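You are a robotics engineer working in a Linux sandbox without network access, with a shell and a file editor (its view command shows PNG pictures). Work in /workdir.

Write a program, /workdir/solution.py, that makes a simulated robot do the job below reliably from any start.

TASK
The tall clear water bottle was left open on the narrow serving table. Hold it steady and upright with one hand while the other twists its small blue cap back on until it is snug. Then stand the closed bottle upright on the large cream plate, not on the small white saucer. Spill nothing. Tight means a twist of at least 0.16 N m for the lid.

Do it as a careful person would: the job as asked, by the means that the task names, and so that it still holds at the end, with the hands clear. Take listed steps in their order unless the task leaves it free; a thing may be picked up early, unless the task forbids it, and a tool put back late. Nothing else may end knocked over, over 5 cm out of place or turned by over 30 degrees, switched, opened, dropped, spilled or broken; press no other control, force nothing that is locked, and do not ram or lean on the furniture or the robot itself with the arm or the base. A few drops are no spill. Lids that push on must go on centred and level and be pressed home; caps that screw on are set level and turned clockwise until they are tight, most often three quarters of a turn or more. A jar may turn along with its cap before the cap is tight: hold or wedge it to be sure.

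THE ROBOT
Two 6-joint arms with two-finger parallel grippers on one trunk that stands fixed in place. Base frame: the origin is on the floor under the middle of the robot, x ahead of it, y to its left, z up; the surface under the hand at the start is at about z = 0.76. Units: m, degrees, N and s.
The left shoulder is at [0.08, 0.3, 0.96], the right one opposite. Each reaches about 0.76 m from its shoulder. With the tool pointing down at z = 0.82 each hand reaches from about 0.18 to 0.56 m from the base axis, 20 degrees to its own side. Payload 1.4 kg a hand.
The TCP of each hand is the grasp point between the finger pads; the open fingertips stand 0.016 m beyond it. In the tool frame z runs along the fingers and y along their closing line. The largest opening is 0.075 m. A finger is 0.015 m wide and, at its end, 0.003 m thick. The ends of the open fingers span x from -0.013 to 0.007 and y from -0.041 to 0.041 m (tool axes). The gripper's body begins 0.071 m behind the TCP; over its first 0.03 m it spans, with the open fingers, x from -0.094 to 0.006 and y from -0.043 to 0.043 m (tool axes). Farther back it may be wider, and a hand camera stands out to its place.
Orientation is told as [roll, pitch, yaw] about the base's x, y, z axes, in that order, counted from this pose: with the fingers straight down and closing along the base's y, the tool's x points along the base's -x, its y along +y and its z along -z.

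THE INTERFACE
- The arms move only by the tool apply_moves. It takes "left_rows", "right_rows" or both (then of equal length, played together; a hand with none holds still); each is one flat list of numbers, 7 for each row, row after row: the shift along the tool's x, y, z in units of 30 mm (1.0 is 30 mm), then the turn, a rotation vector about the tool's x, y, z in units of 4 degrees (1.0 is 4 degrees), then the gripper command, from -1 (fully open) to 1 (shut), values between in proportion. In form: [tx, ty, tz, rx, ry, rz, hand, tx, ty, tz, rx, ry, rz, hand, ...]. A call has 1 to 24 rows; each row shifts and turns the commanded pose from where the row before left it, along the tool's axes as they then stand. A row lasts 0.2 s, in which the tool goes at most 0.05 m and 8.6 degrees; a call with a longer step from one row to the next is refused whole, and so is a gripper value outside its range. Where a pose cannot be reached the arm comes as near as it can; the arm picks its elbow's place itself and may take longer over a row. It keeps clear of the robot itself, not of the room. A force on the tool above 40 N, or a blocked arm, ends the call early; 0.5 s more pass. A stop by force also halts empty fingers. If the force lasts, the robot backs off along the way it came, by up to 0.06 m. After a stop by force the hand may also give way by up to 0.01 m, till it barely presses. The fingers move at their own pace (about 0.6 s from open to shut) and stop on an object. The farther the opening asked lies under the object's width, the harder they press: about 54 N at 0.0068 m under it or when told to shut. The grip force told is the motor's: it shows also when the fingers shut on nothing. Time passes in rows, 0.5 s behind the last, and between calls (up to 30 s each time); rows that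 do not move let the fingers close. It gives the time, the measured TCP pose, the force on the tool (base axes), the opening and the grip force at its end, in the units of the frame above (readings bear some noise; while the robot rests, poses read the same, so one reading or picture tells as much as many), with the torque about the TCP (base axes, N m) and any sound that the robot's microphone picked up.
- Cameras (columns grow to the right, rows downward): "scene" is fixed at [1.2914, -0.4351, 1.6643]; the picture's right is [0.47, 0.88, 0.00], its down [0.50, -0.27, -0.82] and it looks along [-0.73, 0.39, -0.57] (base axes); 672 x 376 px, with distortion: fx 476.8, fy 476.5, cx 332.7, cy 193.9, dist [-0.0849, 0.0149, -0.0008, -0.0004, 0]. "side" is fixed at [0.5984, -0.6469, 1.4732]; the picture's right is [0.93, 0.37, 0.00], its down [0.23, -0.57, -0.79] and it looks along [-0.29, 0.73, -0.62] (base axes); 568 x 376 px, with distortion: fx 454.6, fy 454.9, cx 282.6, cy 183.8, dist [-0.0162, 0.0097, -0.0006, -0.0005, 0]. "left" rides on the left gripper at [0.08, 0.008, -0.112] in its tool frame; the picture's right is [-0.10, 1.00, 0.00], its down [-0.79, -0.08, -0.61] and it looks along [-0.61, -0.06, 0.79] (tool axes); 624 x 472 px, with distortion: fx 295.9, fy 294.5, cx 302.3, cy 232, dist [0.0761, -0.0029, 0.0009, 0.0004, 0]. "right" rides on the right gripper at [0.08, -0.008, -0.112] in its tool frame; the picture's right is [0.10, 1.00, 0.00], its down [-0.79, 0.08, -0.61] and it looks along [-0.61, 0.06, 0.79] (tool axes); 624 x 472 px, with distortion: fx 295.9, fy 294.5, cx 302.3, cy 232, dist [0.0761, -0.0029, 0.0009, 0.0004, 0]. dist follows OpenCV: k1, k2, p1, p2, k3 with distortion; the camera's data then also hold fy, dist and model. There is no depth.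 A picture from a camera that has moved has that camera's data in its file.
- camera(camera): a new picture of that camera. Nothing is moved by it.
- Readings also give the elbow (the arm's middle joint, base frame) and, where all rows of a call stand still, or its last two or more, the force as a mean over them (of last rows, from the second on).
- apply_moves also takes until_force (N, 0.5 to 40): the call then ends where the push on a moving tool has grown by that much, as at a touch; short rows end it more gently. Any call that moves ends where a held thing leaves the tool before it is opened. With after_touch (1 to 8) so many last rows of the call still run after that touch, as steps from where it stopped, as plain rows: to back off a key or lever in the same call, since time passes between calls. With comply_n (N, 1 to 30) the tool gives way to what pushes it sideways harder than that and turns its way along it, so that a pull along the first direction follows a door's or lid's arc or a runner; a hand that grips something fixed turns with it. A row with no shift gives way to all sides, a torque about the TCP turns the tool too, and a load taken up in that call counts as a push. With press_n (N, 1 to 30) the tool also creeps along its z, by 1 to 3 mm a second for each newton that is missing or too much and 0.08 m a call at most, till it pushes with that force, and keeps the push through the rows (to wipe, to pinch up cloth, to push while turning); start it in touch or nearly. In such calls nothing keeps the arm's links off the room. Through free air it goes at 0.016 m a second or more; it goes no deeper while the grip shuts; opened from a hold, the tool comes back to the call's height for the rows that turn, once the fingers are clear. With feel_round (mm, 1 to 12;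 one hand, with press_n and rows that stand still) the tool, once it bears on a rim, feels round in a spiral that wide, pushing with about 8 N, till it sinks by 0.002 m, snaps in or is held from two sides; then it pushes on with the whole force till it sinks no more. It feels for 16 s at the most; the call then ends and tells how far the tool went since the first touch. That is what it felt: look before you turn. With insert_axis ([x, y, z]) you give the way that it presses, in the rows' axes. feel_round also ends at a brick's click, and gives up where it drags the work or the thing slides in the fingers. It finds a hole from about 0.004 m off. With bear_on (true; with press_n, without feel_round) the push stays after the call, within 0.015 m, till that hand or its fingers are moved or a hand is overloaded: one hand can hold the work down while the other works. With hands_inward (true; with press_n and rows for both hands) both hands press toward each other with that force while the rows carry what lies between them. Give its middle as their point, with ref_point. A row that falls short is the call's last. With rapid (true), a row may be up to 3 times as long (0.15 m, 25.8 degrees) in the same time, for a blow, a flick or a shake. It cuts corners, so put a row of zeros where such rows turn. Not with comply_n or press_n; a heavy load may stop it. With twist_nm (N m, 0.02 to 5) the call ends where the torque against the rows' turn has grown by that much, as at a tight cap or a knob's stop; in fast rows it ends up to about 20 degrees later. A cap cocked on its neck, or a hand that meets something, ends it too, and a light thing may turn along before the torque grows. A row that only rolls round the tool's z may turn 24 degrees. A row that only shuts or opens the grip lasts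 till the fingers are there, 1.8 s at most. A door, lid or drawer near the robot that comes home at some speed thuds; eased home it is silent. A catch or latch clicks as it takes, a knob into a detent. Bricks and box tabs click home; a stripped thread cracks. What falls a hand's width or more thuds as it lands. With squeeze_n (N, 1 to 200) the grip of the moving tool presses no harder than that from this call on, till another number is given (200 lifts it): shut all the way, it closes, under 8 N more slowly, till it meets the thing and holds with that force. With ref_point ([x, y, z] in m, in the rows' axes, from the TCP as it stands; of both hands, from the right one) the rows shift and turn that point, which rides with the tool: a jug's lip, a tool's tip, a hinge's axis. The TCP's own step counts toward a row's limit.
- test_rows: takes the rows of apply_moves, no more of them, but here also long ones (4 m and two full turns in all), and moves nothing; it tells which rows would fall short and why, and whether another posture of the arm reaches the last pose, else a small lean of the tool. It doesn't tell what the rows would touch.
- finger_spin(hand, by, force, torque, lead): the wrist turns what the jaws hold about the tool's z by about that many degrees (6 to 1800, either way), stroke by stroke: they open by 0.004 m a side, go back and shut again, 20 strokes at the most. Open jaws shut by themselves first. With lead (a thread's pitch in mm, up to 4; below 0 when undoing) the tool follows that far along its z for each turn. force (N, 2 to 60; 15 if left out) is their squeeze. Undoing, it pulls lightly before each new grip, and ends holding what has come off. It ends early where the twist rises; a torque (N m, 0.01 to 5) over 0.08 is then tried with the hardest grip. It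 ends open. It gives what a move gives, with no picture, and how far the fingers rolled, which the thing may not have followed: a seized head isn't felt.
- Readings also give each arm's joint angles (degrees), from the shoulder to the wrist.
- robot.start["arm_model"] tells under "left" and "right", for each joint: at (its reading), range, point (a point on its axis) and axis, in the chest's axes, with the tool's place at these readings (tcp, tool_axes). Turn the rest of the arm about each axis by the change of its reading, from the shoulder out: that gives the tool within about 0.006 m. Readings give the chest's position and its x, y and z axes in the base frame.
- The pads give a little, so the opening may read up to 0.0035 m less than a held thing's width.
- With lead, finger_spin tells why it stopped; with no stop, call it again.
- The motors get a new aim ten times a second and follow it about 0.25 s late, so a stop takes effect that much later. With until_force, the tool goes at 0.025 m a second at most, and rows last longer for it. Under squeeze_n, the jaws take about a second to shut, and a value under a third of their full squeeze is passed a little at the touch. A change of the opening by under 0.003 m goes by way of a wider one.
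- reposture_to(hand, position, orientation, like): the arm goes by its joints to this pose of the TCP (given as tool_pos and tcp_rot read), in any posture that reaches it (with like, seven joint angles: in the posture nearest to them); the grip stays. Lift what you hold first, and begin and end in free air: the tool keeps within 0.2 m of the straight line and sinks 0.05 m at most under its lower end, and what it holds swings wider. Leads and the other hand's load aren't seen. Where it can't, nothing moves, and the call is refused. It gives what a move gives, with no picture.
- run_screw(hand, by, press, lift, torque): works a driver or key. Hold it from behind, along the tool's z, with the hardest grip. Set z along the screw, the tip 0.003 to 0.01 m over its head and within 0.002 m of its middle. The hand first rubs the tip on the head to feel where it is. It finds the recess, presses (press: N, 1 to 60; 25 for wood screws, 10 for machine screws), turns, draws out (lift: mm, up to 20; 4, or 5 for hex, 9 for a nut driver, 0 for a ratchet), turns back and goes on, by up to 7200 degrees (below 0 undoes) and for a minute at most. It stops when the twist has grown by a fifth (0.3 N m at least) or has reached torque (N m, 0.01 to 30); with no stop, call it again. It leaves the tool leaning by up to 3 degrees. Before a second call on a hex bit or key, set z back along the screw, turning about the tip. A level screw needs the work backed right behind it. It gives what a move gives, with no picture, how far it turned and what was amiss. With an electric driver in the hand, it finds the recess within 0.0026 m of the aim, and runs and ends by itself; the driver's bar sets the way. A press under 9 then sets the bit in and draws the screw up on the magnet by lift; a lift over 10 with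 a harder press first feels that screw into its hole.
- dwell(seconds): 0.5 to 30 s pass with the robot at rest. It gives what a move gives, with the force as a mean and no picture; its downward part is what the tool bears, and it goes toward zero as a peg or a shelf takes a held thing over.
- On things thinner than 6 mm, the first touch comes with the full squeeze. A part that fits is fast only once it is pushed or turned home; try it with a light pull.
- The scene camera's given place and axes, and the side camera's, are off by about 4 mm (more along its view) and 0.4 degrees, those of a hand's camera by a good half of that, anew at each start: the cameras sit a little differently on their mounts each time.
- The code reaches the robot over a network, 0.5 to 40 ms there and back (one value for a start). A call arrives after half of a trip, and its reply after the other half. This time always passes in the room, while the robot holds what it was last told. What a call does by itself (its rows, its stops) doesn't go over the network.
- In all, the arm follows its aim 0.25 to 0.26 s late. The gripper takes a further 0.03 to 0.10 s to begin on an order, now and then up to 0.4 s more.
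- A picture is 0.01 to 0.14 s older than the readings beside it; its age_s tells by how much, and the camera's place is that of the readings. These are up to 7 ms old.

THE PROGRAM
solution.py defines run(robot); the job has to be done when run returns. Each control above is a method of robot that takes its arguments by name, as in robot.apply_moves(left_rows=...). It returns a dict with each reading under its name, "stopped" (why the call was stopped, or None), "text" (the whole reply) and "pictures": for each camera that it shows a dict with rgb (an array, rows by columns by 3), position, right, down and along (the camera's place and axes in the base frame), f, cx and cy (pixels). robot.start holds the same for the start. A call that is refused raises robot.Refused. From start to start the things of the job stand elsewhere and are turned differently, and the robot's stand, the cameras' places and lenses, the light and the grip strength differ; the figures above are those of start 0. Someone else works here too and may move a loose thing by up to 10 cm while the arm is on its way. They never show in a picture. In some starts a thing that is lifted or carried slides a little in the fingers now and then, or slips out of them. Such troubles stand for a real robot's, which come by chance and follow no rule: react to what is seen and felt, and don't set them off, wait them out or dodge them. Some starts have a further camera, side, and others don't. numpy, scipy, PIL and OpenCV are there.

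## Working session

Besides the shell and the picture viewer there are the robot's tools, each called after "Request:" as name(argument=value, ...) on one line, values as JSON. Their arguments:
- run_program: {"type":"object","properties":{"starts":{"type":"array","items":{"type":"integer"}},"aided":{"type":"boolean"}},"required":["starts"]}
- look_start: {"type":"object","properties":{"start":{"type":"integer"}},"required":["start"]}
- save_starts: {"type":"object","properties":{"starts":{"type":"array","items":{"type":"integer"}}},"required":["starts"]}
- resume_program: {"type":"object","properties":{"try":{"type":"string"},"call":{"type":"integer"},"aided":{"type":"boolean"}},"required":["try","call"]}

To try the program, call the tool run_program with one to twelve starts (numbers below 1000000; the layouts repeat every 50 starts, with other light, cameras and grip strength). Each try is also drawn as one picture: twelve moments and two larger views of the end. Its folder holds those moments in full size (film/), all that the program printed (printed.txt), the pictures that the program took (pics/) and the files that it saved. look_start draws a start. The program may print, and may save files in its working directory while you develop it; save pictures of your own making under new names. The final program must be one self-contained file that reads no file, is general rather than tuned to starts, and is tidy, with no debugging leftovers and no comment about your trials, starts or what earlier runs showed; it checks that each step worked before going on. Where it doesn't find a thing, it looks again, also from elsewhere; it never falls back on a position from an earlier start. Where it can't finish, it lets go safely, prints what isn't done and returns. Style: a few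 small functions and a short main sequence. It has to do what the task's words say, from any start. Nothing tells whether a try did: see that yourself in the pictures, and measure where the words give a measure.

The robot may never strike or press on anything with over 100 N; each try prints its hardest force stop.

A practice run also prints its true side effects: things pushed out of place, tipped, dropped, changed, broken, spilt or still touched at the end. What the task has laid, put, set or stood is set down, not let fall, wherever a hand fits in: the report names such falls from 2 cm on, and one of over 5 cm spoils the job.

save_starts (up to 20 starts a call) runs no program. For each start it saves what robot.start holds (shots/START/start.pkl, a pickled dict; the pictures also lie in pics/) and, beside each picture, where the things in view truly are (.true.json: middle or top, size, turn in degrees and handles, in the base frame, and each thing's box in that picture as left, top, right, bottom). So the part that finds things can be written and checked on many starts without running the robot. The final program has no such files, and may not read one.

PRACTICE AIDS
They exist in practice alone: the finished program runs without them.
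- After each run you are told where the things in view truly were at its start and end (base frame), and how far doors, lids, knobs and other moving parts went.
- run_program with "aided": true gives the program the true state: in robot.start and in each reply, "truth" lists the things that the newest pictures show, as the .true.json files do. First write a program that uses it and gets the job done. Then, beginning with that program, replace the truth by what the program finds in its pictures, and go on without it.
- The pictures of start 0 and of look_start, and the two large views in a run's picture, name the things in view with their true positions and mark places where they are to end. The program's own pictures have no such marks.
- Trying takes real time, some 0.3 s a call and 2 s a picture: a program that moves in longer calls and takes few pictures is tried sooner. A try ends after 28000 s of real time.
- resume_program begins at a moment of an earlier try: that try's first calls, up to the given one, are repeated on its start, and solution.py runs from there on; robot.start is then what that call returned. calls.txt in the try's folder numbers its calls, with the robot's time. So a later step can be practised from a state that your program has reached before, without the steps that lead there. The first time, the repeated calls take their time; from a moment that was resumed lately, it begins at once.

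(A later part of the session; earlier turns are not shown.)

```bash
cd /workdir/dev; cat p3_job.py
```

```text
# ---------------------------------------------------------------- finding

STATIONS = [("right", 45, 62), ("right", 10, 70), ("right", -25, 72), ("left", -45, 60), ("left", 0, 72),
            ("left", 45, 84), ("left", 90, 84), ("left", 20, 62), ("left", -25, 84),
            ("right", -45, 62), ("right", -10, 60), ("right", 25, 84)]


def park(arm, yaw=None, pitch=70):
    """Raise the hand above everything and draw it in; there its reading shows what it is commanded to."""
    if arm.aim[2] < 1.02:
        arm.move(arm.aim + 0.03 * UP, arm.aim_rot, speed=0.08)
        arm.move(at_height(arm.aim, 1.05), facing(yaw_of(arm.aim_rot), min(65, pitch_of(arm.aim_rot) + 25)))
    yaw = {"left": 0, "right": -20}[arm.name] if yaw is None else yaw
    arm.move(arm.polar(0.25, yaw, 1.08), facing(yaw, pitch), speed=0.24)
    if np.linalg.norm(arm.aim - arm.pos) > 0.009 or np.linalg.norm(angles(arm.aim_rot @ arm.rot.T)) > 2:
        note('RESYNC',arm.name,mm(arm.aim-arm.pos),show=True) #D
        arm.aim, arm.aim_rot = arm.pos, arm.rot
        arm.move(arm.goal)


def survey(arms, things):
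    """Look over the table with the given arms, from one station after another, until the things are found."""
    views = fixed_views(arms[0].robot)
    stations = [(arm, yaw, pitch) for name, yaw, pitch in STATIONS for arm in arms if arm.name == name]
    for count, (arm, yaw, pitch) in enumerate(stations, 1):
        park(arm, yaw, pitch)
        views.append(arm.look())
        if count >= 2 * len(arms) + 1:
            places = [locate(views, thing) for thing in things]
            if all(place is not None for place in places):
                for arm in arms:
                    park(arm)
                return places
    raise Trouble("not everything was found on the table")


def table_spots(bottle, cap, plate):
    """Free places that must be on the table, since they lie between things that stand on it."""
    shares = np.linspace(0, 1, 16)
    ends = [plate + 0.06 * heading(yaw) for yaw in range(0, 360, 45)]
    spots = [(1 - a) * (bottle + b * (cap - bottle)) + a * end for a in shares for b in shares[:12:2] for end in ends]
    return [spot for spot in np.unique(np.round(spots, 2), axis=0) if apart(spot, plate) > 0.16]


def best_spot(spots, cost, allowed=lambda spot: True):
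    spot = next((spot for spot in sorted(spots, key=cost) if allowed(spot)), None)
    if spot is None:
        raise Trouble("no free place is within reach")
    return spot


# ---------------------------------------------------------------- the bottle

GRIP_HEIGHT, GRIP_PITCH, STAND_OFF = 0.089, 17, 0.11
BOTTLE_HEIGHT, BOTTLE_WEIGHT, PLATE_FLOOR = 0.213, 4.4, TABLE + 0.007


def side_yaws(arm, foot, back):
    """The headings, best first, for holding a bottle at this place with room before the trunk to come from so far back."""
    grip = at_height(foot, TABLE + GRIP_HEIGHT)
    for offset in (0, 15, -15, 30, -30, 45, -45, 60, -60):
        yaw = arm.bearing(foot) + offset
        way, rot = heading(yaw), facing(yaw, GRIP_PITCH)
        heel = grip - (back + 0.12) * way
        if apart(heel, arm.base) > 0.19 and (heel[0] > 0.215 or abs(heel[1]) > 0.3) and all(
                arm.reaches(p, rot) for p in (grip + 0.05 * UP + 0.015 * way, grip - back * way, grip - back * way + 0.04 * UP)):
            yield yaw


def side_yaw(arm, foot, back):
    return next(side_yaws(arm, foot, back), None)


def side_grip(pose, yaw, back):
    """The tool pose that is square to the bottle and so far short of holding it."""
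    tilt = Rotation.align_vectors(axis_of(pose), UP)[0].as_matrix()
    return pose[:3] + tilt @ (GRIP_HEIGHT * UP - back * heading(yaw)), tilt @ facing(yaw, GRIP_PITCH)


def holds_bottle(arm):
    """Whether the fingers are on the bottle's body, about where they first gripped it."""
    return arm.grip > 0 and 0.057 < arm.gap < 0.068 and arm.grip_height < arm.first_height + 0.02


def face_bottle(arm, foot):
    """Hold the hand high before the bottle, following it if it stands elsewhere. Returns its foot and the heading to it."""
    for _ in range(3):
        yaws = list(side_yaws(arm, foot, STAND_OFF))[:3]
        if not yaws:
            raise Trouble("the bottle is out of reach")
        yaw = yaws[arm.missed_grips % len(yaws)]
        arm.move(at_height(foot - 1.3 * STAND_OFF * heading(yaw), 1.02), facing(yaw, 55))
        seen = locate([arm.look()] + fixed_views(arm.robot), bottle_from_afar, near=foot)
        note('hover',arm.name,seen if seen is None else mm(seen-foot),SPY.tr(),show=bool(seen is not None and apart(seen,foot)>.045)) #D
        if seen is None or apart(seen, foot) < 0.045:
            return foot, yaw
        foot = seen
    raise Trouble("the bottle is not where it was seen")


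def take_bottle(arm, place):
    """Close in on the bottle from the side, steering by the hand's camera, and grip it. Returns where it was seen from afar."""
    arm.fingers(-1)
    foot, yaw = face_bottle(arm, place)
    arm.missed_grips += 1
    arm.move(at_height(foot - 1.15 * STAND_OFF * heading(yaw), TABLE + GRIP_HEIGHT + 0.04), facing(yaw, GRIP_PITCH + 5))
    pose, score = fit(arm.look(), bottle_close, np.r_[foot, 0, 0], 0.05, 0.05, 0.045, 7, count=5000)
    note('first',score,mm(pose[:3]-foot),np.degrees(pose[3:]).round(1),SPY.tr()) #D
    for back in (0.085, 0.055, 0.055, 0.055):
        if score < 0.5:
            break
        arm.reach(*side_grip(pose, yaw, back), speed=0.08)
        before, (pose, score) = pose, fit(arm.look(), bottle_close, pose, 0.015, 0.02, 0.015, 4)
        note('close',score,mm(pose[:3]-foot),np.degrees(pose[3:]).round(1),SPY.tr()) #D
        if back < 0.06 and score >= 0.5 and abs((pose - before)[:3] @ heading(yaw + 90)) < 0.002:
            arm.reach(*side_grip(pose, yaw, 0.03), speed=0.05)
            arm.reach(*side_grip(pose, yaw, 0), speed=0.05)
            note('before',SPY.tr()) #D
            arm.fingers(1, squeeze_n=40)
            arm.first_height = arm.grip_height = arm.pos[2] - TABLE
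            note('grip',arm.gap*1e3,mm(arm.pos),SPY.tr()) #D
            if holds_bottle(arm):
                arm.missed_grips = 0
                return foot
            break
    let_go(arm)
    raise Trouble("the bottle was not gripped")


def let_go(arm):
    """Stand the bottle if it hangs, open the hand and draw it back."""
    if arm.load:
        set_down(arm)
    arm.fingers(-1)
    arm.move(arm.aim - 0.075 * heading(yaw_of(arm.aim_rot)) + 0.005 * UP, arm.aim_rot, speed=0.06)


def watch_grip(arm):
    """See by its label whether the bottle has slid down in the fingers, and note how high it is held now."""
    if arm.gap < 0.057:
        return
    axis, slid = arm.rot @ facing(0, GRIP_PITCH)[2], arm.grip_height - arm.first_height
    label = arm.pos - 0.005 * arm.rot[:, 2] + (LABEL_TOP - GRIP_HEIGHT - 0.026 - min(slid, 0.02)) * axis
    pose, score = fit(arm.look(), bottle_held, np.r_[label, axis[:2] / axis[2]], 0.006, 0.014, 0.03, 8, count=1500)
    seen = (arm.pos - pose[:3]) @ axis_of(pose) + LABEL_TOP - GRIP_HEIGHT
    note('watch',score,m1(seen),m1(slid),'true',m1(arm.pos[2]-arm.first_height-(truth('b')[2]-.1065)),show=bool(score>.55 and seen>slid+.008)) #D
    if score > 0.55 and seen > slid + 0.008:
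        arm.grip_height = arm.first_height + seen


def carry(arm, spot, onto_plate=False):
    """Bring the held bottle to hang low over a spot, in short steps, watching the grip after each."""
    yaw = side_yaw(arm, spot, 0.075)
    if yaw is None:
        raise Trouble("the place for the bottle is out of reach")
    rot, weight, stop = turn((yaw - yaw_of(arm.goal_rot)) * UP) @ arm.goal_rot, BOTTLE_WEIGHT, None
    for _ in range(40):
        height, gap = TABLE + arm.grip_height + (0.04 if onto_plate else 0.025), arm.gap
        length, degrees, along = arm.arc(at_height(arm.goal, height), arm.goal_rot, at_height(spot, height), rot)
        hanging = arm.load and arm.goal[2] > height - 0.001
        if hanging and length < 0.001:
            return
        share = 1 / np.ceil(max(length / 0.045, degrees / 12)) if hanging else 0
        stop = arm.bear([along(0), along(share)] if stop else [along(share)], weight)
        note('carry',round(share,2),weight,mm(arm.pos-arm.goal),'lag',mm(arm.aim-arm.pos),arm.gap*1e3,SPY.tr()) #D
        if arm.pos[2] > height + 0.022 or arm.gap < gap - 0.004:
            catch_slip(arm, *along(share / 2), on_rim=onto_plate and 0.04 < apart(arm.pos, spot) < 0.14)
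        elif not stop:
            weight = np.clip(weight + 40 * (height - 0.005 - arm.pos[2]), 3.8, 5.8)
            watch_grip(arm)
    raise Trouble("the bottle did not get to its place")


def spot_on_plate(arm, plate):
    """The place nearest to the plate's middle at which the arm can stand the bottle."""
    spots = [plate] + [plate + radius * heading(yaw) for radius in (0.012, 0.025) for yaw in range(0, 360, 45)]
    return best_spot(spots, lambda spot: apart(spot, plate), lambda spot: side_yaw(arm, spot, 0.075) is not None)


def catch_slip(arm, pos, rot, on_rim):
    """The bottle has slid down and stands near a pose. Give it up for a new grip, unless it is safer to keep hold."""
    arm.slips += 1
    if arm.gap < 0.018:
        arm.bear([(arm.pos + 0.02 * UP, arm.rot)], 0)
    else:
        unload(arm, at_height(pos, arm.pos[2] - 0.005), rot)
    arm.grip_height = arm.pos[2] - TABLE
    note('SLID',mm(arm.grip_height-arm.first_height),arm.gap*1e3,SPY.tr(),show=True) #D
    if arm.gap < 0.018 or (arm.slips < 5 and not on_rim and side_yaw(arm, pos, STAND_OFF) is not None):
        raise Trouble("the bottle slipped in the hand")


def unload(arm, pos, rot):
    """Go down to a pose, and lower still until the bottle stands and no longer pulls the hand down."""
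    for _ in range(4):
        if not arm.bear([(pos, rot)], 0) and arm.pos[2] > pos[2]:
            return
        pos = at_height(pos, min(pos[2], arm.pos[2] - 0.005))


def set_down(arm, level=TABLE):
    """Stand the bottle on what is under it."""
    unload(arm, at_height(arm.goal, level + arm.grip_height - 0.003), arm.goal_rot)
    arm.grip_height = arm.pos[2] - level
    note('set down',mm(arm.pos-arm.goal),mm(arm.grip_height-arm.first_height),arm.gap*1e3,SPY.tr()) #D


# ---------------------------------------------------------------- the cap

PINCH, FINGERTIP = np.array([-0.002, 0, 0.008]), np.array([0.007, 0, 0.016])
SEAT_DEPTH, RING_DEPTH, OVER_BOTTLE, TIGHT = 0.0065, 0.014, 0.27, 0.42


def steepest(arm, point, flattest=42):
    """The steepest pitch at which the hand reaches a point."""
    return next((pitch for pitch in range(90, flattest, -4) if arm.reaches(point, facing(arm.bearing(point), pitch), 2)), flattest)


def pinch(foot, rot, clearance):
    """Where the tool is when its pads are beside a cap and its tips so far above the cap's lower rim."""
    return at_height(foot - rot @ PINCH, foot[2] + clearance - (rot @ FINGERTIP)[2])


def holds_cap(arm):
    return arm.grip > 0 and 0.028 < arm.gap < 0.036


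def find_cap(arm, guess, window):
    """The foot of the lying cap. As it lies level on the table, it also tells how the arm misreads height and slant."""
    pose, score = fit(arm.look(), cap_lying, np.r_[guess, 0, 0], window, window, min(window, 0.04), 6, int(1500 + 70000 * window))
    note('cap',score,mm(pose[:3]-guess),np.degrees(pose[3:]).round(1),round(pitch_of(arm.rot)),SPY.tr()) #D
    if score < 0.62:
        raise Trouble("the cap is not where it was seen")
    arm.table, arm.slant = pose[2], pose[3:] @ heading(arm.bearing(pose))[:2]
    return pose[:3]


def point_at_cap(arm, foot, distance, bottle):
    """Point the hand at the cap from a distance, at the steepest pitch that also serves over the bottle."""
    yaw, beyond = arm.bearing(foot), bottle + 0.015 * heading(arm.bearing(bottle))
    points = foot + 0.015 * (UP + heading(yaw)), foot + 0.06 * UP, at_height(beyond, foot[2] + OVER_BOTTLE - 0.003)
    arm.pitch = min(steepest(arm, point) for point in points)
    rot = facing(yaw, arm.pitch)
    arm.move(foot - distance * rot[:, 2], rot)


def seek_cap(arm, place, bottle):
    """Look for the cap at its place, then short of it and beyond it. Returns its foot."""
    arm.fingers(-1)
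    for ahead in (0, -0.08, 0.06):
        guess = place + ahead * heading(arm.bearing(place))
        point_at_cap(arm, guess, 0.14, bottle)
        with suppress(Trouble):
            return find_cap(arm, guess, 0.08)
    raise Trouble("the cap is not found near its place")


def take_cap(arm, foot, bottle):
    """Come down on the cap, steering by the hand's camera; pinch it with the tips on the table and lift it."""
    point_at_cap(arm, foot, 0.08, bottle)
    note('cap hover',arm.pitch) #D
    foot, rot = find_cap(arm, foot, 0.04), arm.goal_rot
    for clearance in (0.027, 0.016, 0.016, 0.016):
        arm.reach(pinch(foot, rot, clearance), speed=0.1)
        before, foot = foot, find_cap(arm, foot, 0.02)
        if clearance < 0.02 and np.linalg.norm(foot - before) < 0.005:
            break
    arm.reach(pinch(foot, rot, 0.003), speed=0.04)
    arm.fingers(-0.05)
    z0=arm.pos #D
    arm.glide(arm.aim - 0.013 * rot[2, 2] ** 2 * UP, arm.aim_rot, speed=0.02)
    z1=arm.pos #D
    note('cap low',mm(arm.pos-pinch(foot, rot, 0)),SPY.tr()) #D
    arm.picked_at = arm.aim, arm.aim_rot
    arm.fingers(1, squeeze_n=35)
    note('cap grip',arm.pitch,arm.gap*1e3,m1((z0-pinch(foot,rot,0))[2]),m1((z1-z0)[2]),m1((arm.pos-z1)[2]),SPY.tr()) #D
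    arm.move(arm.goal + 0.04 * UP, speed=0.06)
    if not holds_cap(arm):
        raise Trouble("the cap was not gripped")


def put_cap_back(arm):
    """Lay the held cap down where it was picked up."""
    pos, rot = arm.picked_at
    arm.move(at_height(arm.aim, arm.table + OVER_BOTTLE), arm.aim_rot, speed=0.08)
    arm.move(at_height(pos, arm.table + OVER_BOTTLE), rot)
    arm.reach(pos + 0.04 * UP)
    arm.move(pos, speed=0.03)
    note('put back',SPY.tr(),show=True) #D
    arm.fingers(-1)


def find_cap_in_hand(arm, view):
    """The middle of the held cap's lower rim, in the tool's axes."""
    guess = arm.pos - pinch(np.zeros(3), arm.rot, 0.004)
    pose, score = fit(view, cap_held, np.r_[guess, 0, 0], 0.004, 0.006, 0.007)
    note('in hand',score,m1(pose[:3]-guess),SPY.tr()) #D
    if score < 0.4 or not holds_cap(arm):
        raise Trouble("the cap slipped in the hand")
    return arm.rot.T @ (pose[:3] - arm.pos)


def find_mouth(view, thing, guess, sideways, up):
    pose, score = fit(view, thing, np.r_[guess, 0, 0], sideways, sideways, up, count=int(600 + 100000 * sideways))
    note(thing.__name__,score,m1(pose[:3]-guess)) #D
    if score < 0.5:
        raise Trouble("the bottle's neck is not where it should be")
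    return pose[:3]


def find_neck(arm, bottle):
    """Hold the cap high over the bottle, at one place after another, until the neck is in view. Returns the mouth."""
    rot, guess = facing(yaw := arm.bearing(bottle), arm.pitch), at_height(bottle, arm.table + BOTTLE_HEIGHT)
    for shift in [0] + [0.035 * heading(yaw + angle) for angle in (0, -90, 90, 180)]:
< truncated lines 316-325 >
...r landing."""
    held = find_cap_in_hand(arm, arm.look())
    for height, window in ((0.028, 0.012), (0.014, 0.006)):
        arm.reach(mouth - arm.goal_rot @ held + height * UP, speed=0.06)
        view = arm.look()
        held, mouth = find_cap_in_hand(arm, view), find_mouth(view, neck_open, mouth, window, 0.7 * window)
    return held, arm.aim + mouth - arm.pos - arm.rot @ held


def land(arm, aim, rim):
    """Come down at a place until the cap is borne, always from the same side so that friction errs alike.
    Returns the height to aim at the next time."""
    top, stalls = aim + 0.012 * UP, 0
    corners = [arm.aim, at_height(arm.aim, top[2]), top + 0.01 * heading(arm.bearing(aim) + 135), top, aim]
    arm.play([(pos, arm.aim_rot) for a, b in zip(corners, corners[1:]) for pos in np.linspace(a, b, 4)[1:]])
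    for _ in range(11):
        height = arm.pos[2]
        arm.glide(arm.aim - 0.004 * UP, arm.aim_rot, speed=0.025)
        stalls = stalls + 1 if height - arm.pos[2] < 0.0015 else 0
        if arm.pos[2] < rim - 2 * SEAT_DEPTH:
            break
        if stalls >= (1 if arm.pos[2] < rim + 0.002 else 2):  # above the known rim, a single stall may be friction
            return arm.aim[2] + 0.004 * (stalls + 1)
    raise Trouble("the cap was lowered and met nothing")


def next_offset(misses):
    """Given the seen offsets (ahead, aside) from the mouth at which the cap stayed on the rim, the likeliest one to fit."""
    grid = np.mgrid[-4:4.1:0.25, -3:3.1:0.25].reshape(2, -1).T / 1000

    def fits(offsets):
        return np.exp(-(np.linalg.norm(grid[:, None] - offsets, axis=2) / 0.0011) ** 4)

    odds = (4 + (((grid - [0.0007, 0]) / [0.0012, 0.0007]) ** 2).sum(1)) ** -3 * np.prod(1 - 0.9 * fits(misses), axis=1)
    return grid[np.argmax(fits(grid) @ odds)]


def seat_cap(arm, mouth):
    """Set the cap down on the mouth again and again, mending its place, until it sinks in. Returns the mouth."""
    held, aim = hover(arm, mouth)
    axes = turn(yaw_of(arm.goal_rot) * UP)[:, :2]
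    aim, rim, misses = aim + axes @ [0.002, 0.001] + 0.004 * UP, 0, []
    while len(misses) < 12 and holds_cap(arm):
        height = land(arm, aim, rim)
        cap = arm.pos + arm.rot @ held
        if arm.pos[2] < rim - 0.004:
            note('SEATED after',len(misses),'want',m1(want),SPY.tr(),show=True) #D
            return find_mouth(arm.look(), neck_capped, cap + SEAT_DEPTH * UP, 0.004, 0.004)
        pose, score = fit(arm.look(), cap_on_rim, np.r_[cap, 0, 0], 0.004, 0.006, 0.007, 9, count=1500)
        note('rest',score,'off',fmt(np.degrees(pose[3:])@axes[:2],1),'true',m1((truth('c')-truth('b'))@axes),'moved',m1(pose[:3]-cap),SPY.tr()) #D
        if score < 0.45:
            raise Trouble("the cap is not seen on the mouth")
        held, rim = arm.rot.T @ (pose[:3] - arm.pos), arm.pos[2]
        misses.append(np.degrees(pose[3:]) / 1000 @ axes[:2] - [RING_DEPTH * arm.slant, 0])
        aim = at_height(aim + axes @ np.clip(next_offset(misses) - misses[-1], -0.007, 0.007), height)
        want=next_offset(misses) #D
    raise Trouble("the cap did not go onto the neck")


def stroke_ends(arm, mouth, pitch, other_yaw):
    """The headings from and to which the hand can turn the cap, with the elbow well bent and clear of the other hand."""
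    ends, least, most = [], other_yaw + min(60, 2 * (90 - pitch)), other_yaw + 115
    for step in (5, -5):
        yaw = middle = arm.bearing(mouth)
        while abs(yaw - middle) < 70 and (yaw < most if step > 0 else yaw > least) and arm.reaches(
                pinch(mouth, rot := facing(yaw + step, pitch), -0.008), rot, [3, 3, 8, 3, 3, 3]):
            yaw += step
        ends.append(yaw)
    return ends


def swing(arm, centre, degrees, sink=0.0, **options):
    """Turn the hand about the upright line through a point."""
    shares = np.linspace(0, 1, int(abs(degrees) / 6.5) + 2)[1:]
    return arm.play([(centre + turn(s * degrees * UP) @ (arm.aim - centre) - s * sink * UP, turn(s * degrees * UP) @ arm.aim_rot)
                     for s in shares], **options)


def stroke(arm, mouth, end):
    """Turn the held cap clockwise up to a heading and let go of it. Returns the angle and the twist that stopped it."""
    begin = yaw_of(arm.rot)
    resisted = swing(arm, mouth, min(end - yaw_of(arm.aim_rot), 0), 0.002, twist_nm=0.22)
    ms=[arm.moment[2]] #D
    for _ in range(12 if resisted else 0):
        if arm.moment[2] < TIGHT and yaw_of(arm.aim_rot) > end - 5:
            swing(arm, mouth, -2)
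            ms.append(arm.moment[2]) #D
    result = begin - yaw_of(arm.rot), arm.moment[2] if resisted else 0.0
    note('stroke',bool(resisted),result[0],fmt(ms,2),arm.gap*1e3,SPY.tr()) #D
    arm.glide(arm.pos, arm.rot)
    arm.fingers(-0.4)
    return result


def regrip(arm, mouth, yaw, pitch):
    """Turn the open hand back to a heading, above the other hand; centre it on the cap and pinch. Returns the mouth."""
    arm.glide(pinch(mouth, rot := facing(yaw_of(arm.rot), pitch), 0.004), rot, speed=0.06)
    swing(arm, mouth, yaw - yaw_of(rot))
    rot = facing(yaw, pitch)
    for window in (0.018, 0.014, 0.008, 0.008):
        mouth = find_mouth(arm.look(), neck_capped, mouth, window, window)
        if np.linalg.norm(pinch(mouth, rot, -0.005) - arm.pos) < 0.002:
            break
        arm.reach(pinch(mouth, rot, -0.005), rot, speed=0.04)
    arm.fingers(1, squeeze_n=35)
    if not holds_cap(arm):
        raise Trouble("the cap was not gripped again")
    return arm.pos - pinch(np.zeros(3), arm.rot, -0.005)


# ---------------------------------------------------------------- the job

class Job:
    """The steps of the job, and what is known of its state."""

    def __init__(self, robot):
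        self.robot, self.left, self.right = robot, Arm(robot, "left"), Arm(robot, "right")
        self.cap = self.plate = self.spots = self.mouth = self.stood = None
        self.turned, self.cap_tried, self.tight, self.done = 0.0, False, False, False

    def next_step(self):
        if self.stood is not None:
            return self.check_plate
        if not holds_bottle(self.left):
            return self.hold_bottle
        if self.tight:
            return self.stand_on_plate
        if self.mouth is not None:
            return self.tighten_cap
        return self.put_cap_on if holds_cap(self.right) else self.fetch_cap

    def work_spot(self, bottle, allowed=lambda spot: True):
        """The place for the bottle at which the right hand turns best and still has room to pick up the cap."""
        left, right = self.left, self.right

        def room(spot):
            return (spot - right.base) @ heading(right.bearing(self.cap) + 90)

        def cost(spot):
            return (max(apart(spot, right.base), 0.36) + 0.1 * abs(apart(spot, left.base) - 0.5)
                    + 3 * max(0.14 - room(spot), 0) + 0.04 * (spot is not bottle))

        handy = [spot for spot in self.spots if 0.37 < apart(spot, left.base) < 0.64]
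        return best_spot(handy + [bottle], cost, lambda spot: room(spot) > 0.1 and allowed(spot)
                         and (spot is bottle or side_yaw(left, spot, STAND_OFF) is not None))

    def look_round(self):
        """Find the things that the job still needs. Returns the bottle's place."""
        arms = [self.right, self.left]
        for arm in arms:
            park(arm)
        if self.mouth is not None or holds_cap(self.right):
            bottle, self.plate = survey(arms, [bottle_from_afar, plate_lying])
        else:
            bottle, self.cap, self.plate = survey(arms, [bottle_from_afar, cap_lying, plate_lying])
            self.spots = table_spots(bottle, self.cap, self.plate)
        note('survey',mm((bottle-truth('b'))[:2]),mm((self.cap-truth('c'))[:2]),mm((self.plate-truth('p'))[:2])) #D
        return bottle

    def hold_bottle(self):
        """Get the bottle into the left hand; the right hand first passes it along if it stands out of reach."""
        left, right = self.left, self.right
        if left.grip > 0:
            bottle = at_height(left.goal, TABLE)
            if self.tight and apart(bottle, self.plate) < 0.04:
                return self.release()
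            let_go(left)
        else:
            bottle = self.look_round()
        if side_yaw(left, bottle, STAND_OFF) is None and not holds_cap(right):
            spot = self.work_spot(bottle, lambda spot: spot is not bottle and side_yaw(right, spot, 0.075) is not None)
            bottle = take_bottle(right, bottle)
            try:
                carry(right, spot + at_height(right.goal - bottle, 0))
            finally:
                let_go(right)
            park(right)
            bottle = spot
        take_bottle(left, bottle)

    def fetch_cap(self):
        """Bring the bottle to where it is out of the right hand's way and pick up the cap."""
        left, right, bottle = self.left, self.right, at_height(self.left.goal, TABLE)
        if self.cap_tried:
            self.cap, self.cap_tried = survey([right], [cap_lying])[0], False
        spot = self.work_spot(bottle)
        if apart(spot, bottle) > 0.015:
            carry(left, spot)
            return set_down(left)
        self.cap_tried = True
        foot = seek_cap(right, self.cap, bottle)
        if apart(foot, self.cap) > 0.04:
            self.cap, self.cap_tried = at_height(foot, TABLE), False
            note('cap elsewhere',mm((self.cap-truth('c'))[:2]),show=True) #D
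            return park(right)
        take_cap(right, foot, bottle)

    def put_cap_on(self):
        """Lift the cap straight up, bring it across to the bottle and seat it."""
        right = self.right
        above = at_height(right.aim, right.table + OVER_BOTTLE)
        right.move(above, facing(right.bearing(above), min(right.pitch, steepest(right, above, 26))))
        self.mouth, self.turned = seat_cap(right, find_neck(right, self.left.pos)), 0.0

    def tighten_cap(self):
        """Turn the seated cap stroke by stroke until the wrist feels that it is tight."""
        right, left_yaw = self.right, yaw_of(self.left.rot)
        ends = {pitch: stroke_ends(right, self.mouth, pitch, left_yaw) for pitch in range(90, 41, -6)}
        pitch = max(ends, key=lambda pitch: min(ends[pitch][0] - ends[pitch][1], 110) * (90 + pitch))
        note('ranges',pitch,np.round(ends[pitch]),left_yaw) #D
        if holds_cap(right):
            self.turned += stroke(right, self.mouth, stroke_ends(right, self.mouth, right.pitch, left_yaw)[1])[0]
        else:
            rot = facing(right.bearing(self.mouth), pitch)
            right.reach(pinch(self.mouth, rot, 0.04), rot)
            self.mouth = find_mouth(view := right.look(), neck_capped, self.mouth, 0.02, 0.015)
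            if cap_side(view, self.mouth) < 0:
                self.mouth = None
                raise Trouble("the cap has come off the neck")
        while self.turned < 720:
            self.mouth = regrip(right, self.mouth, ends[pitch][0], pitch)
            angle, twist = stroke(right, self.mouth, ends[pitch][1])
            self.turned += max(angle, 10)
            if twist >= TIGHT and self.turned > 170:
                print(f"The cap is tight after {self.turned:.0f} degrees, with {twist:.2f} N m at the wrist.")
                self.tight = True
                return park(right)
        raise Trouble("the cap does not get tight")

    def stand_on_plate(self):
        """Carry the bottle until it is seen to hang over the middle of the plate, and set it down."""
        left = self.left
        for _ in range(4):
            plate = locate(fixed_views(self.robot), plate_lying, self.plate, hidden=0.4)
            note('plate',plate if plate is None else mm((plate-truth('p'))[:2]),mm((truth('b')-truth('p'))[:2]),SPY.tr()) #D
            self.plate = self.plate if plate is None else plate
            spot = spot_on_plate(left, self.plate)
            if apart(left.goal, spot) < 0.015:
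                break
            carry(left, spot, onto_plate=True)
        set_down(left, PLATE_FLOOR)
        self.release()

    def release(self):
        """Let go of the bottle on the plate and see that it stays standing."""
        left = self.left
        height = PLATE_FLOOR + left.first_height
        foot = at_height(left.pos, height - GRIP_HEIGHT)
        let_go(left)
        left.move(at_height(left.goal, height + 0.01))
        pose, score = fit(left.look(), bottle_close, np.r_[foot, 0, 0], 0.025, 0.025, 0.025, 7, count=4000)
        note('end',score,np.degrees(pose[3:]).round(1),mm((truth('b')-truth('p'))[:2]),SPY.tr()) #D
        if score < 0.5:
            raise Trouble("the bottle is not seen standing on the plate")
        self.stood = at_height(pose, TABLE)

    def check_plate(self):
        """With the hands clear, see that the plate is still under the bottle."""
        park(self.left)
        plate = locate(fixed_views(self.robot), plate_lying, self.plate, hidden=0.4)
        self.plate = survey([self.left], [plate_lying])[0] if plate is None else plate
        bottle, self.stood = self.stood, None
        note('check',plate is None,mm((self.plate-truth('p'))[:2]),mm((bottle-truth('b'))[:2]),mm((bottle-self.plate)[:2])) #D
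        if apart(bottle, self.plate) > 0.06:
            raise Trouble("the plate is not under the bottle")
        self.done = True

    def back_off(self):
        """After a step has failed, put down what hangs in the hands and bring the right hand clear."""
        left, right = self.left, self.right
        if left.load:
            let_go(left)
            park(left)
        if self.mouth is not None and not self.tight:
            right.fingers(-0.4)
        if holds_cap(right):
            put_cap_back(right)
            self.cap_tried = False
        park(right)

    def leave(self):
        """Let go of whatever is still held and bring both hands clear."""
        if self.left.grip > 0:
            let_go(self.left)
        park(self.left)
        if holds_cap(self.right):
            attempt(lambda: put_cap_back(self.right))
        park(self.right)


def attempt(step):
    """Run a step and tell whether it worked."""
    try:
        step()
    except Exception as trouble:
        print("Trouble:", trouble)
        if not isinstance(trouble,Trouble): traceback.print_exc(file=sys.stdout) #D
        note('TROUBLE',trouble,SPY.tr()) #D
        return False
    return True


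def run(robot):
    job, troubles = Job(robot), 0
    for _ in range(60):
        if not attempt(job.next_step()):
            troubles += 1
            attempt(job.back_off)
        if job.done or troubles == 16:
            break
    attempt(job.leave)
    fixed_views(robot);note('time',SPY.last['time']) #D
    if job.done:
        print("Done: the closed bottle stands on the plate.")
    else:
        print("Not done: standing the bottle on the plate" + ("." if job.tight else ", and tightening its cap."))
```

```bash
cd /workdir/dev; sed -n 310,330p p3_job.py; cat p2_see.py; cat dbg.py; cat build.sh final.sh
```

```text
def find_neck(arm, bottle):
    """Hold the cap high over the bottle, at one place after another, until the neck is in view. Returns the mouth."""
    rot, guess = facing(yaw := arm.bearing(bottle), arm.pitch), at_height(bottle, arm.table + BOTTLE_HEIGHT)
    for shift in [0] + [0.035 * heading(yaw + angle) for angle in (0, -90, 90, 180)]:
        arm.move(at_height(bottle - rot @ PINCH + shift, arm.table + OVER_BOTTLE), rot)
        pose, score = fit(arm.look(), neck_open, np.r_[guess, 0, 0], 0.04, 0.04, 0.016, count=5000)
        note('neck',score,m1(pose[:3]-guess),mm(arm.pos-arm.goal),SPY.tr(),show=bool(score<.7)) #D
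        if score > 0.55:
            return pose[:3]
    raise Trouble("the bottle's neck is not found")


def hover(arm, mouth):
    """Bring the cap down to just over the mouth. Returns where it is held and the pose to command for landing."""
    held = find_cap_in_hand(arm, arm.look())
    for height, window in ((0.028, 0.012), (0.014, 0.006)):
        arm.reach(mouth - arm.goal_rot @ held + height * UP, speed=0.06)
        view = arm.look()
        held, mouth = find_cap_in_hand(arm, view), find_mouth(view, neck_open, mouth, window, 0.7 * window)

# ---------------------------------------------------------------- seeing
# A pose is (x, y, z, lean_x, lean_y): the foot of a round thing and the slant of its axis.
# Pixels and picture directions are complex numbers, column + 1j * row.

class View:
    """A picture, with the means to score how well the outlines of round things lie on its edges."""

    def __init__(self, picture, doubt=0.025):
        self.lens, self.doubt = picture, doubt
        self.origin = np.array(picture["position"], float)
        self.axes = np.array([picture[key] for key in ("right", "down", "along")], float)
        rgb = picture["rgb"].astype(np.float32)
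        log, root = np.log(rgb + 15), np.sqrt(rgb + 5) / 3
        self.layers = {"light": log.mean(2), "blue": log[..., 2] - log[..., 0], "tint": root[..., 2] - root[..., 0]}

    def table_poses(self):
        """Upright poses on the table within the arms' range, about three pixels apart."""
        lens = self.lens
        rows, columns = np.mgrid[0:lens["rgb"].shape[0]:3, 0:lens["rgb"].shape[1]:3].reshape(2, -1)
        rays = np.c_[(columns - lens["cx"]) / lens["f"], (rows - lens["cy"]) / lens["fy"], np.ones(len(rows))] @ self.axes
        rays = rays[rays[:, 2] < -0.1]
        feet = self.origin + rays * (TABLE - self.origin[2]) / rays[:, 2:]
        feet = feet[(feet[:, 0] > -0.1) & (np.hypot(feet[:, 0], abs(feet[:, 1]) - 0.3) < 0.85)][:30000]
        return np.c_[feet, np.zeros((len(feet), 2))]

    def lathe(self, poses, radius, height, angle):
        """Pixels of points on round things; angle 0 faces the camera and rising angles run anticlockwise."""
        foot, axis = poses[:, :3] - self.origin, axis_of(poses)
        side = unit(np.cross(foot, axis))
        frame = np.float32(np.stack([foot, axis, np.cross(side, axis), side]) @ self.axes.T).transpose(0, 2, 1)[..., None]
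        radius, height, angle = np.float32(radius), np.float32(height), np.float32(np.radians(angle))
        x, y, depth = frame[0] + height * frame[1] + radius * np.cos(angle) * frame[2] + radius * np.sin(angle) * frame[3]
        x, y, lens = x / np.maximum(depth, 1e-3), y / np.maximum(depth, 1e-3), self.lens
        square = np.minimum(x * x + y * y, 2)
        bend = 1 + square * (float(lens["dist"][0]) + square * float(lens["dist"][1]))
        return x * bend * float(lens["f"]) + float(lens["cx"]) + 1j * (y * bend * float(lens["fy"]) + float(lens["cy"]))

    def flanks(self, poses, low, high, count=6):
        """Pixels of the two silhouette lines of a cone, given by (radius, height) at its ends."""
        radius, height = np.linspace(low, high, count).T
        away = self.origin - poses[:, None, :3]
        taper = (high[0] - low[0]) / (high[1] - low[1])
        cosine = (radius + taper * (away[..., 2] - height)) / np.hypot(away[..., 0], away[..., 1])
        angle = np.degrees(np.arccos(np.clip(cosine, -0.9, 0.9)))
        return self.lathe(poses, radius, height, angle), self.lathe(poses, radius, height, -angle)[:, ::-1]

    def mean(self, pixels, layer):
        return sample(self.layers[layer], pixels).mean(1)

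    @lru_cache(16)
    def edges(self, layer, blur, power, faint):
        image = cv2.GaussianBlur(self.layers[layer], (0, 0), 0.8)
        slope = (cv2.Sobel(image, -1, 1, 0) + 1j * cv2.Sobel(image, -1, 0, 1)) / 8
        field = (slope / np.hypot(abs(slope), faint)) ** power
        return cv2.GaussianBlur(np.dstack([field.real, field.imag]), (0, 0), blur)

    def match(self, curves, layer, blur, signed=True, faint=0.04):
        """-1..1 for each curve: how far the layer has an edge along it (if signed: rising to its left)."""
        power, step = 1 if signed else 2, np.diff(curves)
        field = sample(self.edges(layer, blur, power, faint), curves[:, 1:] - step / 2)
        normal = (-1j * step / (abs(step) + 1e-9)) ** power
        return (field[..., 0] * normal.real + field[..., 1] * normal.imag).mean(1)


def sample(image, pixels):
    return cv2.remap(image, np.float32(pixels.real), np.float32(pixels.imag), cv2.INTER_LINEAR)


def axis_of(pose):
    return unit(np.concatenate([pose[..., 3:5], np.ones_like(pose[..., :1])], -1))


NEAR_ARC, LABEL_TOP = np.linspace(-65, 65, 8), 0.108
BODY = [((0.0304, 0.01), (0.0304, 0.058)), ((0.0315, 0.062), (0.0315, 0.13)), ((0.029, 0.14), (0.014, 0.18))]


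def bottle_outline(view, poses, blur, weights):
    return sum(weight / 2 * view.match(line, "light", blur, signed=False)
               for weight, cone in zip(weights, BODY) for line in view.flanks(poses, *cone))


def bottle_from_afar(view, poses, blur):
    """The bottle's outline, with a pale label that has a blue lower border."""
    low, high = (view.lathe(poses, 0.0315, height, NEAR_ARC) for height in (0.059, 0.1085))
    sides = sum(view.match(line, "light", blur) for line in view.flanks(poses, (0.0315, 0.07), (0.0315, 0.108), 4))
    label = sides - view.match(high, "light", blur) + view.match(low, "blue", blur)
    below, pale, above = (view.mean(view.lathe(poses, radius, height, NEAR_ARC[2:6]), "light")
                          for radius, height in ((0.03, 0.035), (0.0315, 0.092), (0.022, 0.16)))
    contrast = np.clip(0.7 + 2 * (pale - np.minimum(below, above)), 0.7, 1)
    return (bottle_outline(view, poses, blur, (0.2, 0.2, 0.2)) + 0.1 * label) * contrast


def bottle_close(view, poses, blur):
    """The bottle's outline and its label: a blue border, low at the back and high in front, and a blue line on top."""
    def border(height, blur):
        arc = view.lathe(poses, 0.0315, height, NEAR_ARC)
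        return view.match(arc, "light", blur) - view.match(arc, "blue", blur)

    foot, top = (view.match(view.lathe(poses, 0.0315, height, NEAR_ARC), "blue", blur) for height in (0.061, 0.1095))
    inner = np.minimum(0.8 * border(0.064, blur).clip(0) + 1.2 * border(0.0775, max(blur, 2)).clip(0), 1.6)
    label = 0.135 * foot + 0.07 * inner - 0.14 * border(LABEL_TOP, blur) - 0.1 * top
    return bottle_outline(view, poses, blur, (0.1, 0.2, 0.25)) + label


def bottle_held(view, poses, blur):
    """The same; the pose is that of the label's top."""
    return bottle_close(view, poses - LABEL_TOP * axis_of(poses) @ np.eye(3, 5), blur)


def cap_lying(view, poses, blur):
    """A blue disc: the near half of its lower rim, its sides and the far half of its upper rim."""
    angle = np.interp(range(25), [0, 8, 12, 20, 24], [-90, 90, 90, 270, 270])
    height = np.interp(range(25), [0, 8, 12, 20, 24], [0, 0, 0.013, 0.013, 0])
    outline = view.lathe(poses, 0.0155, height, angle)
    inside = view.mean(view.lathe(poses, 0.008, 0.008, np.arange(0, 360, 60)), "blue")
    return view.match(outline, "blue", blur, faint=0.08) * np.clip(0.7 + inside, 0, 1)


def drum(view, poses, blur, radius, low, high):
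    """The near lower rim and the sides of a blue cylinder."""
    angle = np.r_[[-85] * 4, np.linspace(-75, 75, 13), [85] * 4]
    height = np.interp(range(len(angle)), [0, 3, 17, 20], [high, low, low, high])
    return view.match(view.lathe(poses, radius, height, angle), "tint", blur, faint=0.15)


def cap_held(view, poses, blur):
    return drum(view, poses, blur, 0.0155, 0, 0.009)


def neck_open(view, poses, blur):
    """The blue ring round the bottle's neck; the pose is that of the mouth above it."""
    inner = view.lathe(poses, 0.0144, -0.0123, np.linspace(-100, 100, 17))
    return (drum(view, poses, blur, 0.0157, -0.0159, -0.0123) - view.match(inner, "tint", blur, faint=0.15)) / 2


def neck_capped(view, poses, blur):
    """The ring and the cap above it; the pose is that of the mouth."""
    return drum(view, poses, blur, 0.0157, -0.0159, 0.003)


def cap_side(view, mouth):
    """How blue the picture is where the side of a cap on the neck would be."""
    return view.mean(view.lathe(np.r_[mouth, 0, 0][None], 0.0155, -0.001, NEAR_ARC[2:6]), "blue")[0]


def cap_on_rim(view, poses, blur):
    """The cap level with the mouth. In place of a slant the pose holds the cap's offset from the mouth, 1 mm a degree."""
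    cap, offset = poses * [1, 1, 1, 0, 0], np.degrees(poses[:, 3:]) / 1000 @ np.eye(2, 5)
    return 0.4 * cap_held(view, cap, blur) + 0.6 * neck_open(view, cap - offset, blur)


def plate_lying(view, poses, blur):
    """A pale disc of the large plate's size."""
    return view.match(view.lathe(poses, 0.099, 0.02, np.linspace(0, 360, 33)), "light", blur, faint=0.08)


CLUTTER = {bottle_from_afar: 0.48, cap_lying: 0.66, plate_lying: 0.6}


def fit(view, thing, guess, sideways, along, up=0.0, lean=0.0, count=2000):
    """The best pose of a thing within the given distances (m) and lean (degrees) of a guess, and its score."""
    ahead = unit((guess[:3] - view.origin) * [1, 1, 0])
    across, lean = np.cross(UP, ahead), np.radians(lean)
    spread = np.zeros((5, 5))
    spread[:3, :3], spread[3:, 3:] = [sideways * across, along * ahead, up * UP], lean * np.eye(2)
    random = np.random.default_rng(0)
    steps = random.uniform(-1, 1, (4 * count, 5))
    for stage, blur in enumerate((3, 2, 2, 1, 1, 1, 0.5, 0.5, 0.5)):
        scores = thing(view, guess + steps @ spread, blur)
        best = steps[np.argsort(-scores)[:max(count // 40 >> stage, 4)]]
        shape = np.r_[0.12 * 0.6 ** stage * np.eye(5), (best - best.mean(0)) / np.sqrt(4 * len(best))]
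        steps = random.permutation(np.resize(best, (count, 5))) + random.normal(size=(count, len(shape))) @ shape
        steps = np.r_[best, steps.clip(-1.3, 1.3)]
    return guess + best[0] @ spread, float(scores.max())


@lru_cache(48)
def sightings(view, thing, most=3):
    """The likeliest places of a thing on the table in one view, as (foot, score)."""
    poses, found = view.table_poses(), []
    scores = thing(view, poses, 2) if len(poses) else []
    while len(poses) and len(found) < most:
        peak = poses[np.argmax(scores)]
        size = np.linalg.norm(peak[:3] - view.origin)
        pose, score = fit(view, thing, peak, 0.01 * size, 0.03 * size, 0.4 * view.doubt, 100 * view.doubt, count=200)
        found.append((pose[:3], score))
        others = np.linalg.norm(poses - peak, axis=1) > 0.05
        poses, scores = poses[others], scores[others]
    return found


def locate(views, thing, near=None, hidden=0.0):
    """The place on the table that the views agree on best for a thing of which a share may be hidden, or None."""
    floor = CLUTTER[thing] * (1 - hidden)
    seen = [(foot, (score - floor) ** 2, view) for view in views for foot, score in sightings(view, thing)
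            if score > floor and (near is None or apart(foot, near) < 0.17)]
    groups = [[max(close, key=lambda sight: sight[1]) for view in views
               if (close := [sight for sight in seen if sight[2] is view and apart(sight[0], foot) < 5 * view.doubt])]
              for foot, _, _ in seen]
    best = max(groups, key=lambda group: sum(vote for _, vote, _ in group), default=[])
    if sum(vote for _, vote, _ in best) < 0.03:
        return None
    weights = [vote / view.doubt ** 4 for _, vote, view in best]
    return at_height(np.average([foot for foot, _, _ in best], 0, weights), TABLE)


def fixed_views(robot):
    return [View(robot.camera(camera=name)["pictures"][name], doubt=0.012)
            for name in ("scene", "side") if name in robot.start["pictures"]]


# ======== development wrapper (not part of the final program)
import pickle, sys, traceback
def fmt(v,n=3): return np.array2string(np.asarray(v,float),precision=n,suppress_small=True,floatmode='fixed',separator=',',max_line_width=200).replace(' ','')
SPY=None
class Spy:
    def __init__(s,robot):
        s.robot=robot; s.start=robot.start; s.Refused=robot.Refused; s.log=[]; s.T={}; s.last=robot.start; s.n=0; s.calls=[]
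        s.take(robot.start)
    def take(s,r):
        for t in r.get('truth') or []: s.T[t['name']]=t
    def who(s):
        f=sys._getframe(2);n=[]
        while f and len(n)<8:
            n.append(f.f_code.co_name);f=f.f_back
        return [x for x in n if x not in('look','play','glide','move','reach','fingers','call','<listcomp>','<genexpr>','<lambda>','fixed_views')][0]
    def __getattr__(s,name):
        def call(*a,**k):
            r=getattr(s.robot,name)(*a,**k); s.take(r); s.n+=1; who=s.who()
            if name=='camera':
                r2=dict(r);r2['reply']={x:y for x,y in s.last.items() if x not in('pictures','arm_model')};r2['T']=dict(s.T);r2['n']=s.n
                s.log.append((who,k['camera'],r2))
            else:
                s.last=r; s.calls.append((s.n,who,name,k,{x:y for x,y in r.items() if x not in('pictures','text')}))
                t=[l for l in r['text'].split('\n') if not l.startswith(('left','right','chest','time','head','stops so','stopped in'))]
                t+=[l[:40] for l in r['text'].split('\n') if 'out of reach' in l]
                if r['stopped'] and 'torque grew' not in r['stopped']: t.append(r['stopped'][:70])
                if t: note('TEXT',who,[x[:60] for x in t],show=True)
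            return r
        return call
    def tr(s):
        return ' '.join(f"{k}{mm(s.T[n]['centre'])}t{s.T[n].get('tilt')}"+(f"y{s.T[n].get('yaw'):.0f}" if k=='C' else '') for k,n in(('B','water bottle'),('C','lid')) if n in s.T)
LOGF=open('notes.txt','w',buffering=1)
def note(*a,show=False):
  for f in [LOGF]+[sys.stdout]*show:
    print(f"[{SPY.n} p{len(SPY.log)-1}]",*[fmt(x) if isinstance(x,np.ndarray) else (round(float(x),2) if isinstance(x,(float,np.floating)) else x) for x in a],file=f)
def truth(name): return np.array(SPY.T.get({'b':'water bottle','c':'lid','p':'side plate'}[name],{'centre':[0,0,0]})['centre'])
def mm(v): return fmt(np.asarray(v)*1e3,0).replace('.','')
def m1(v): return fmt(np.asarray(v)*1e3,1)
real_run=run
def run(robot):
    global SPY
    SPY=Spy(robot)
    try: real_run(SPY)
    except Exception: traceback.print_exc(file=sys.stdout)
    finally:
        pickle.dump(SPY.log,open('log.pkl','wb')); pickle.dump((SPY.calls,{k:v for k,v in robot.start.items() if k!='pictures'}),open('calls.pkl','wb'))
#!/bin/sh
cd /workdir/dev; cat p0_head.py p1_arm.py p2_see.py p3_job.py $1 dbg.py > ../solution.py; python -c "import ast;ast.parse(open('/workdir/solution.py').read())"
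#!/bin/sh
cd /workdir/dev; cat p0_head.py p1_arm.py p2_see.py p3_job.py | grep -v '#D$' > ../solution.py
python - <<'P'
import ast,builtins,re
src=open('/workdir/solution.py').read(); t=ast.parse(src)
names=[n for n in ast.walk(t) if isinstance(n,ast.Name)]
stored={n.id for n in names if isinstance(n.ctx,ast.Store)}|{n.name for n in ast.walk(t) if isinstance(n,(ast.FunctionDef,ast.ClassDef,ast.ExceptHandler))}|{a.arg for a in ast.walk(t) if isinstance(a,ast.arg)}|{(a.asname or a.name) for a in ast.walk(t) if isinstance(a,ast.alias)}
print('undefined',{n.id for n in names if isinstance(n.ctx,ast.Load)}-stored-set(dir(builtins)))
print('used once',[s for s in stored if s and len(re.findall(r'\b'+s+r'\b',src))==1])
for f in ast.walk(t):
    if isinstance(f,ast.FunctionDef):
        N=[n for n in ast.walk(f) if isinstance(n,ast.Name)]
        u=({n.id for n in N if isinstance(n.ctx,ast.Store)}|{a.arg for a in f.args.args})-{n.id for n in N if isinstance(n.ctx,ast.Load)}-{'_','self'}
        if u: print('unused in',f.name,u)
print(len(src.splitlines()),'lines; longest',max(map(len,src.splitlines())))
P
```

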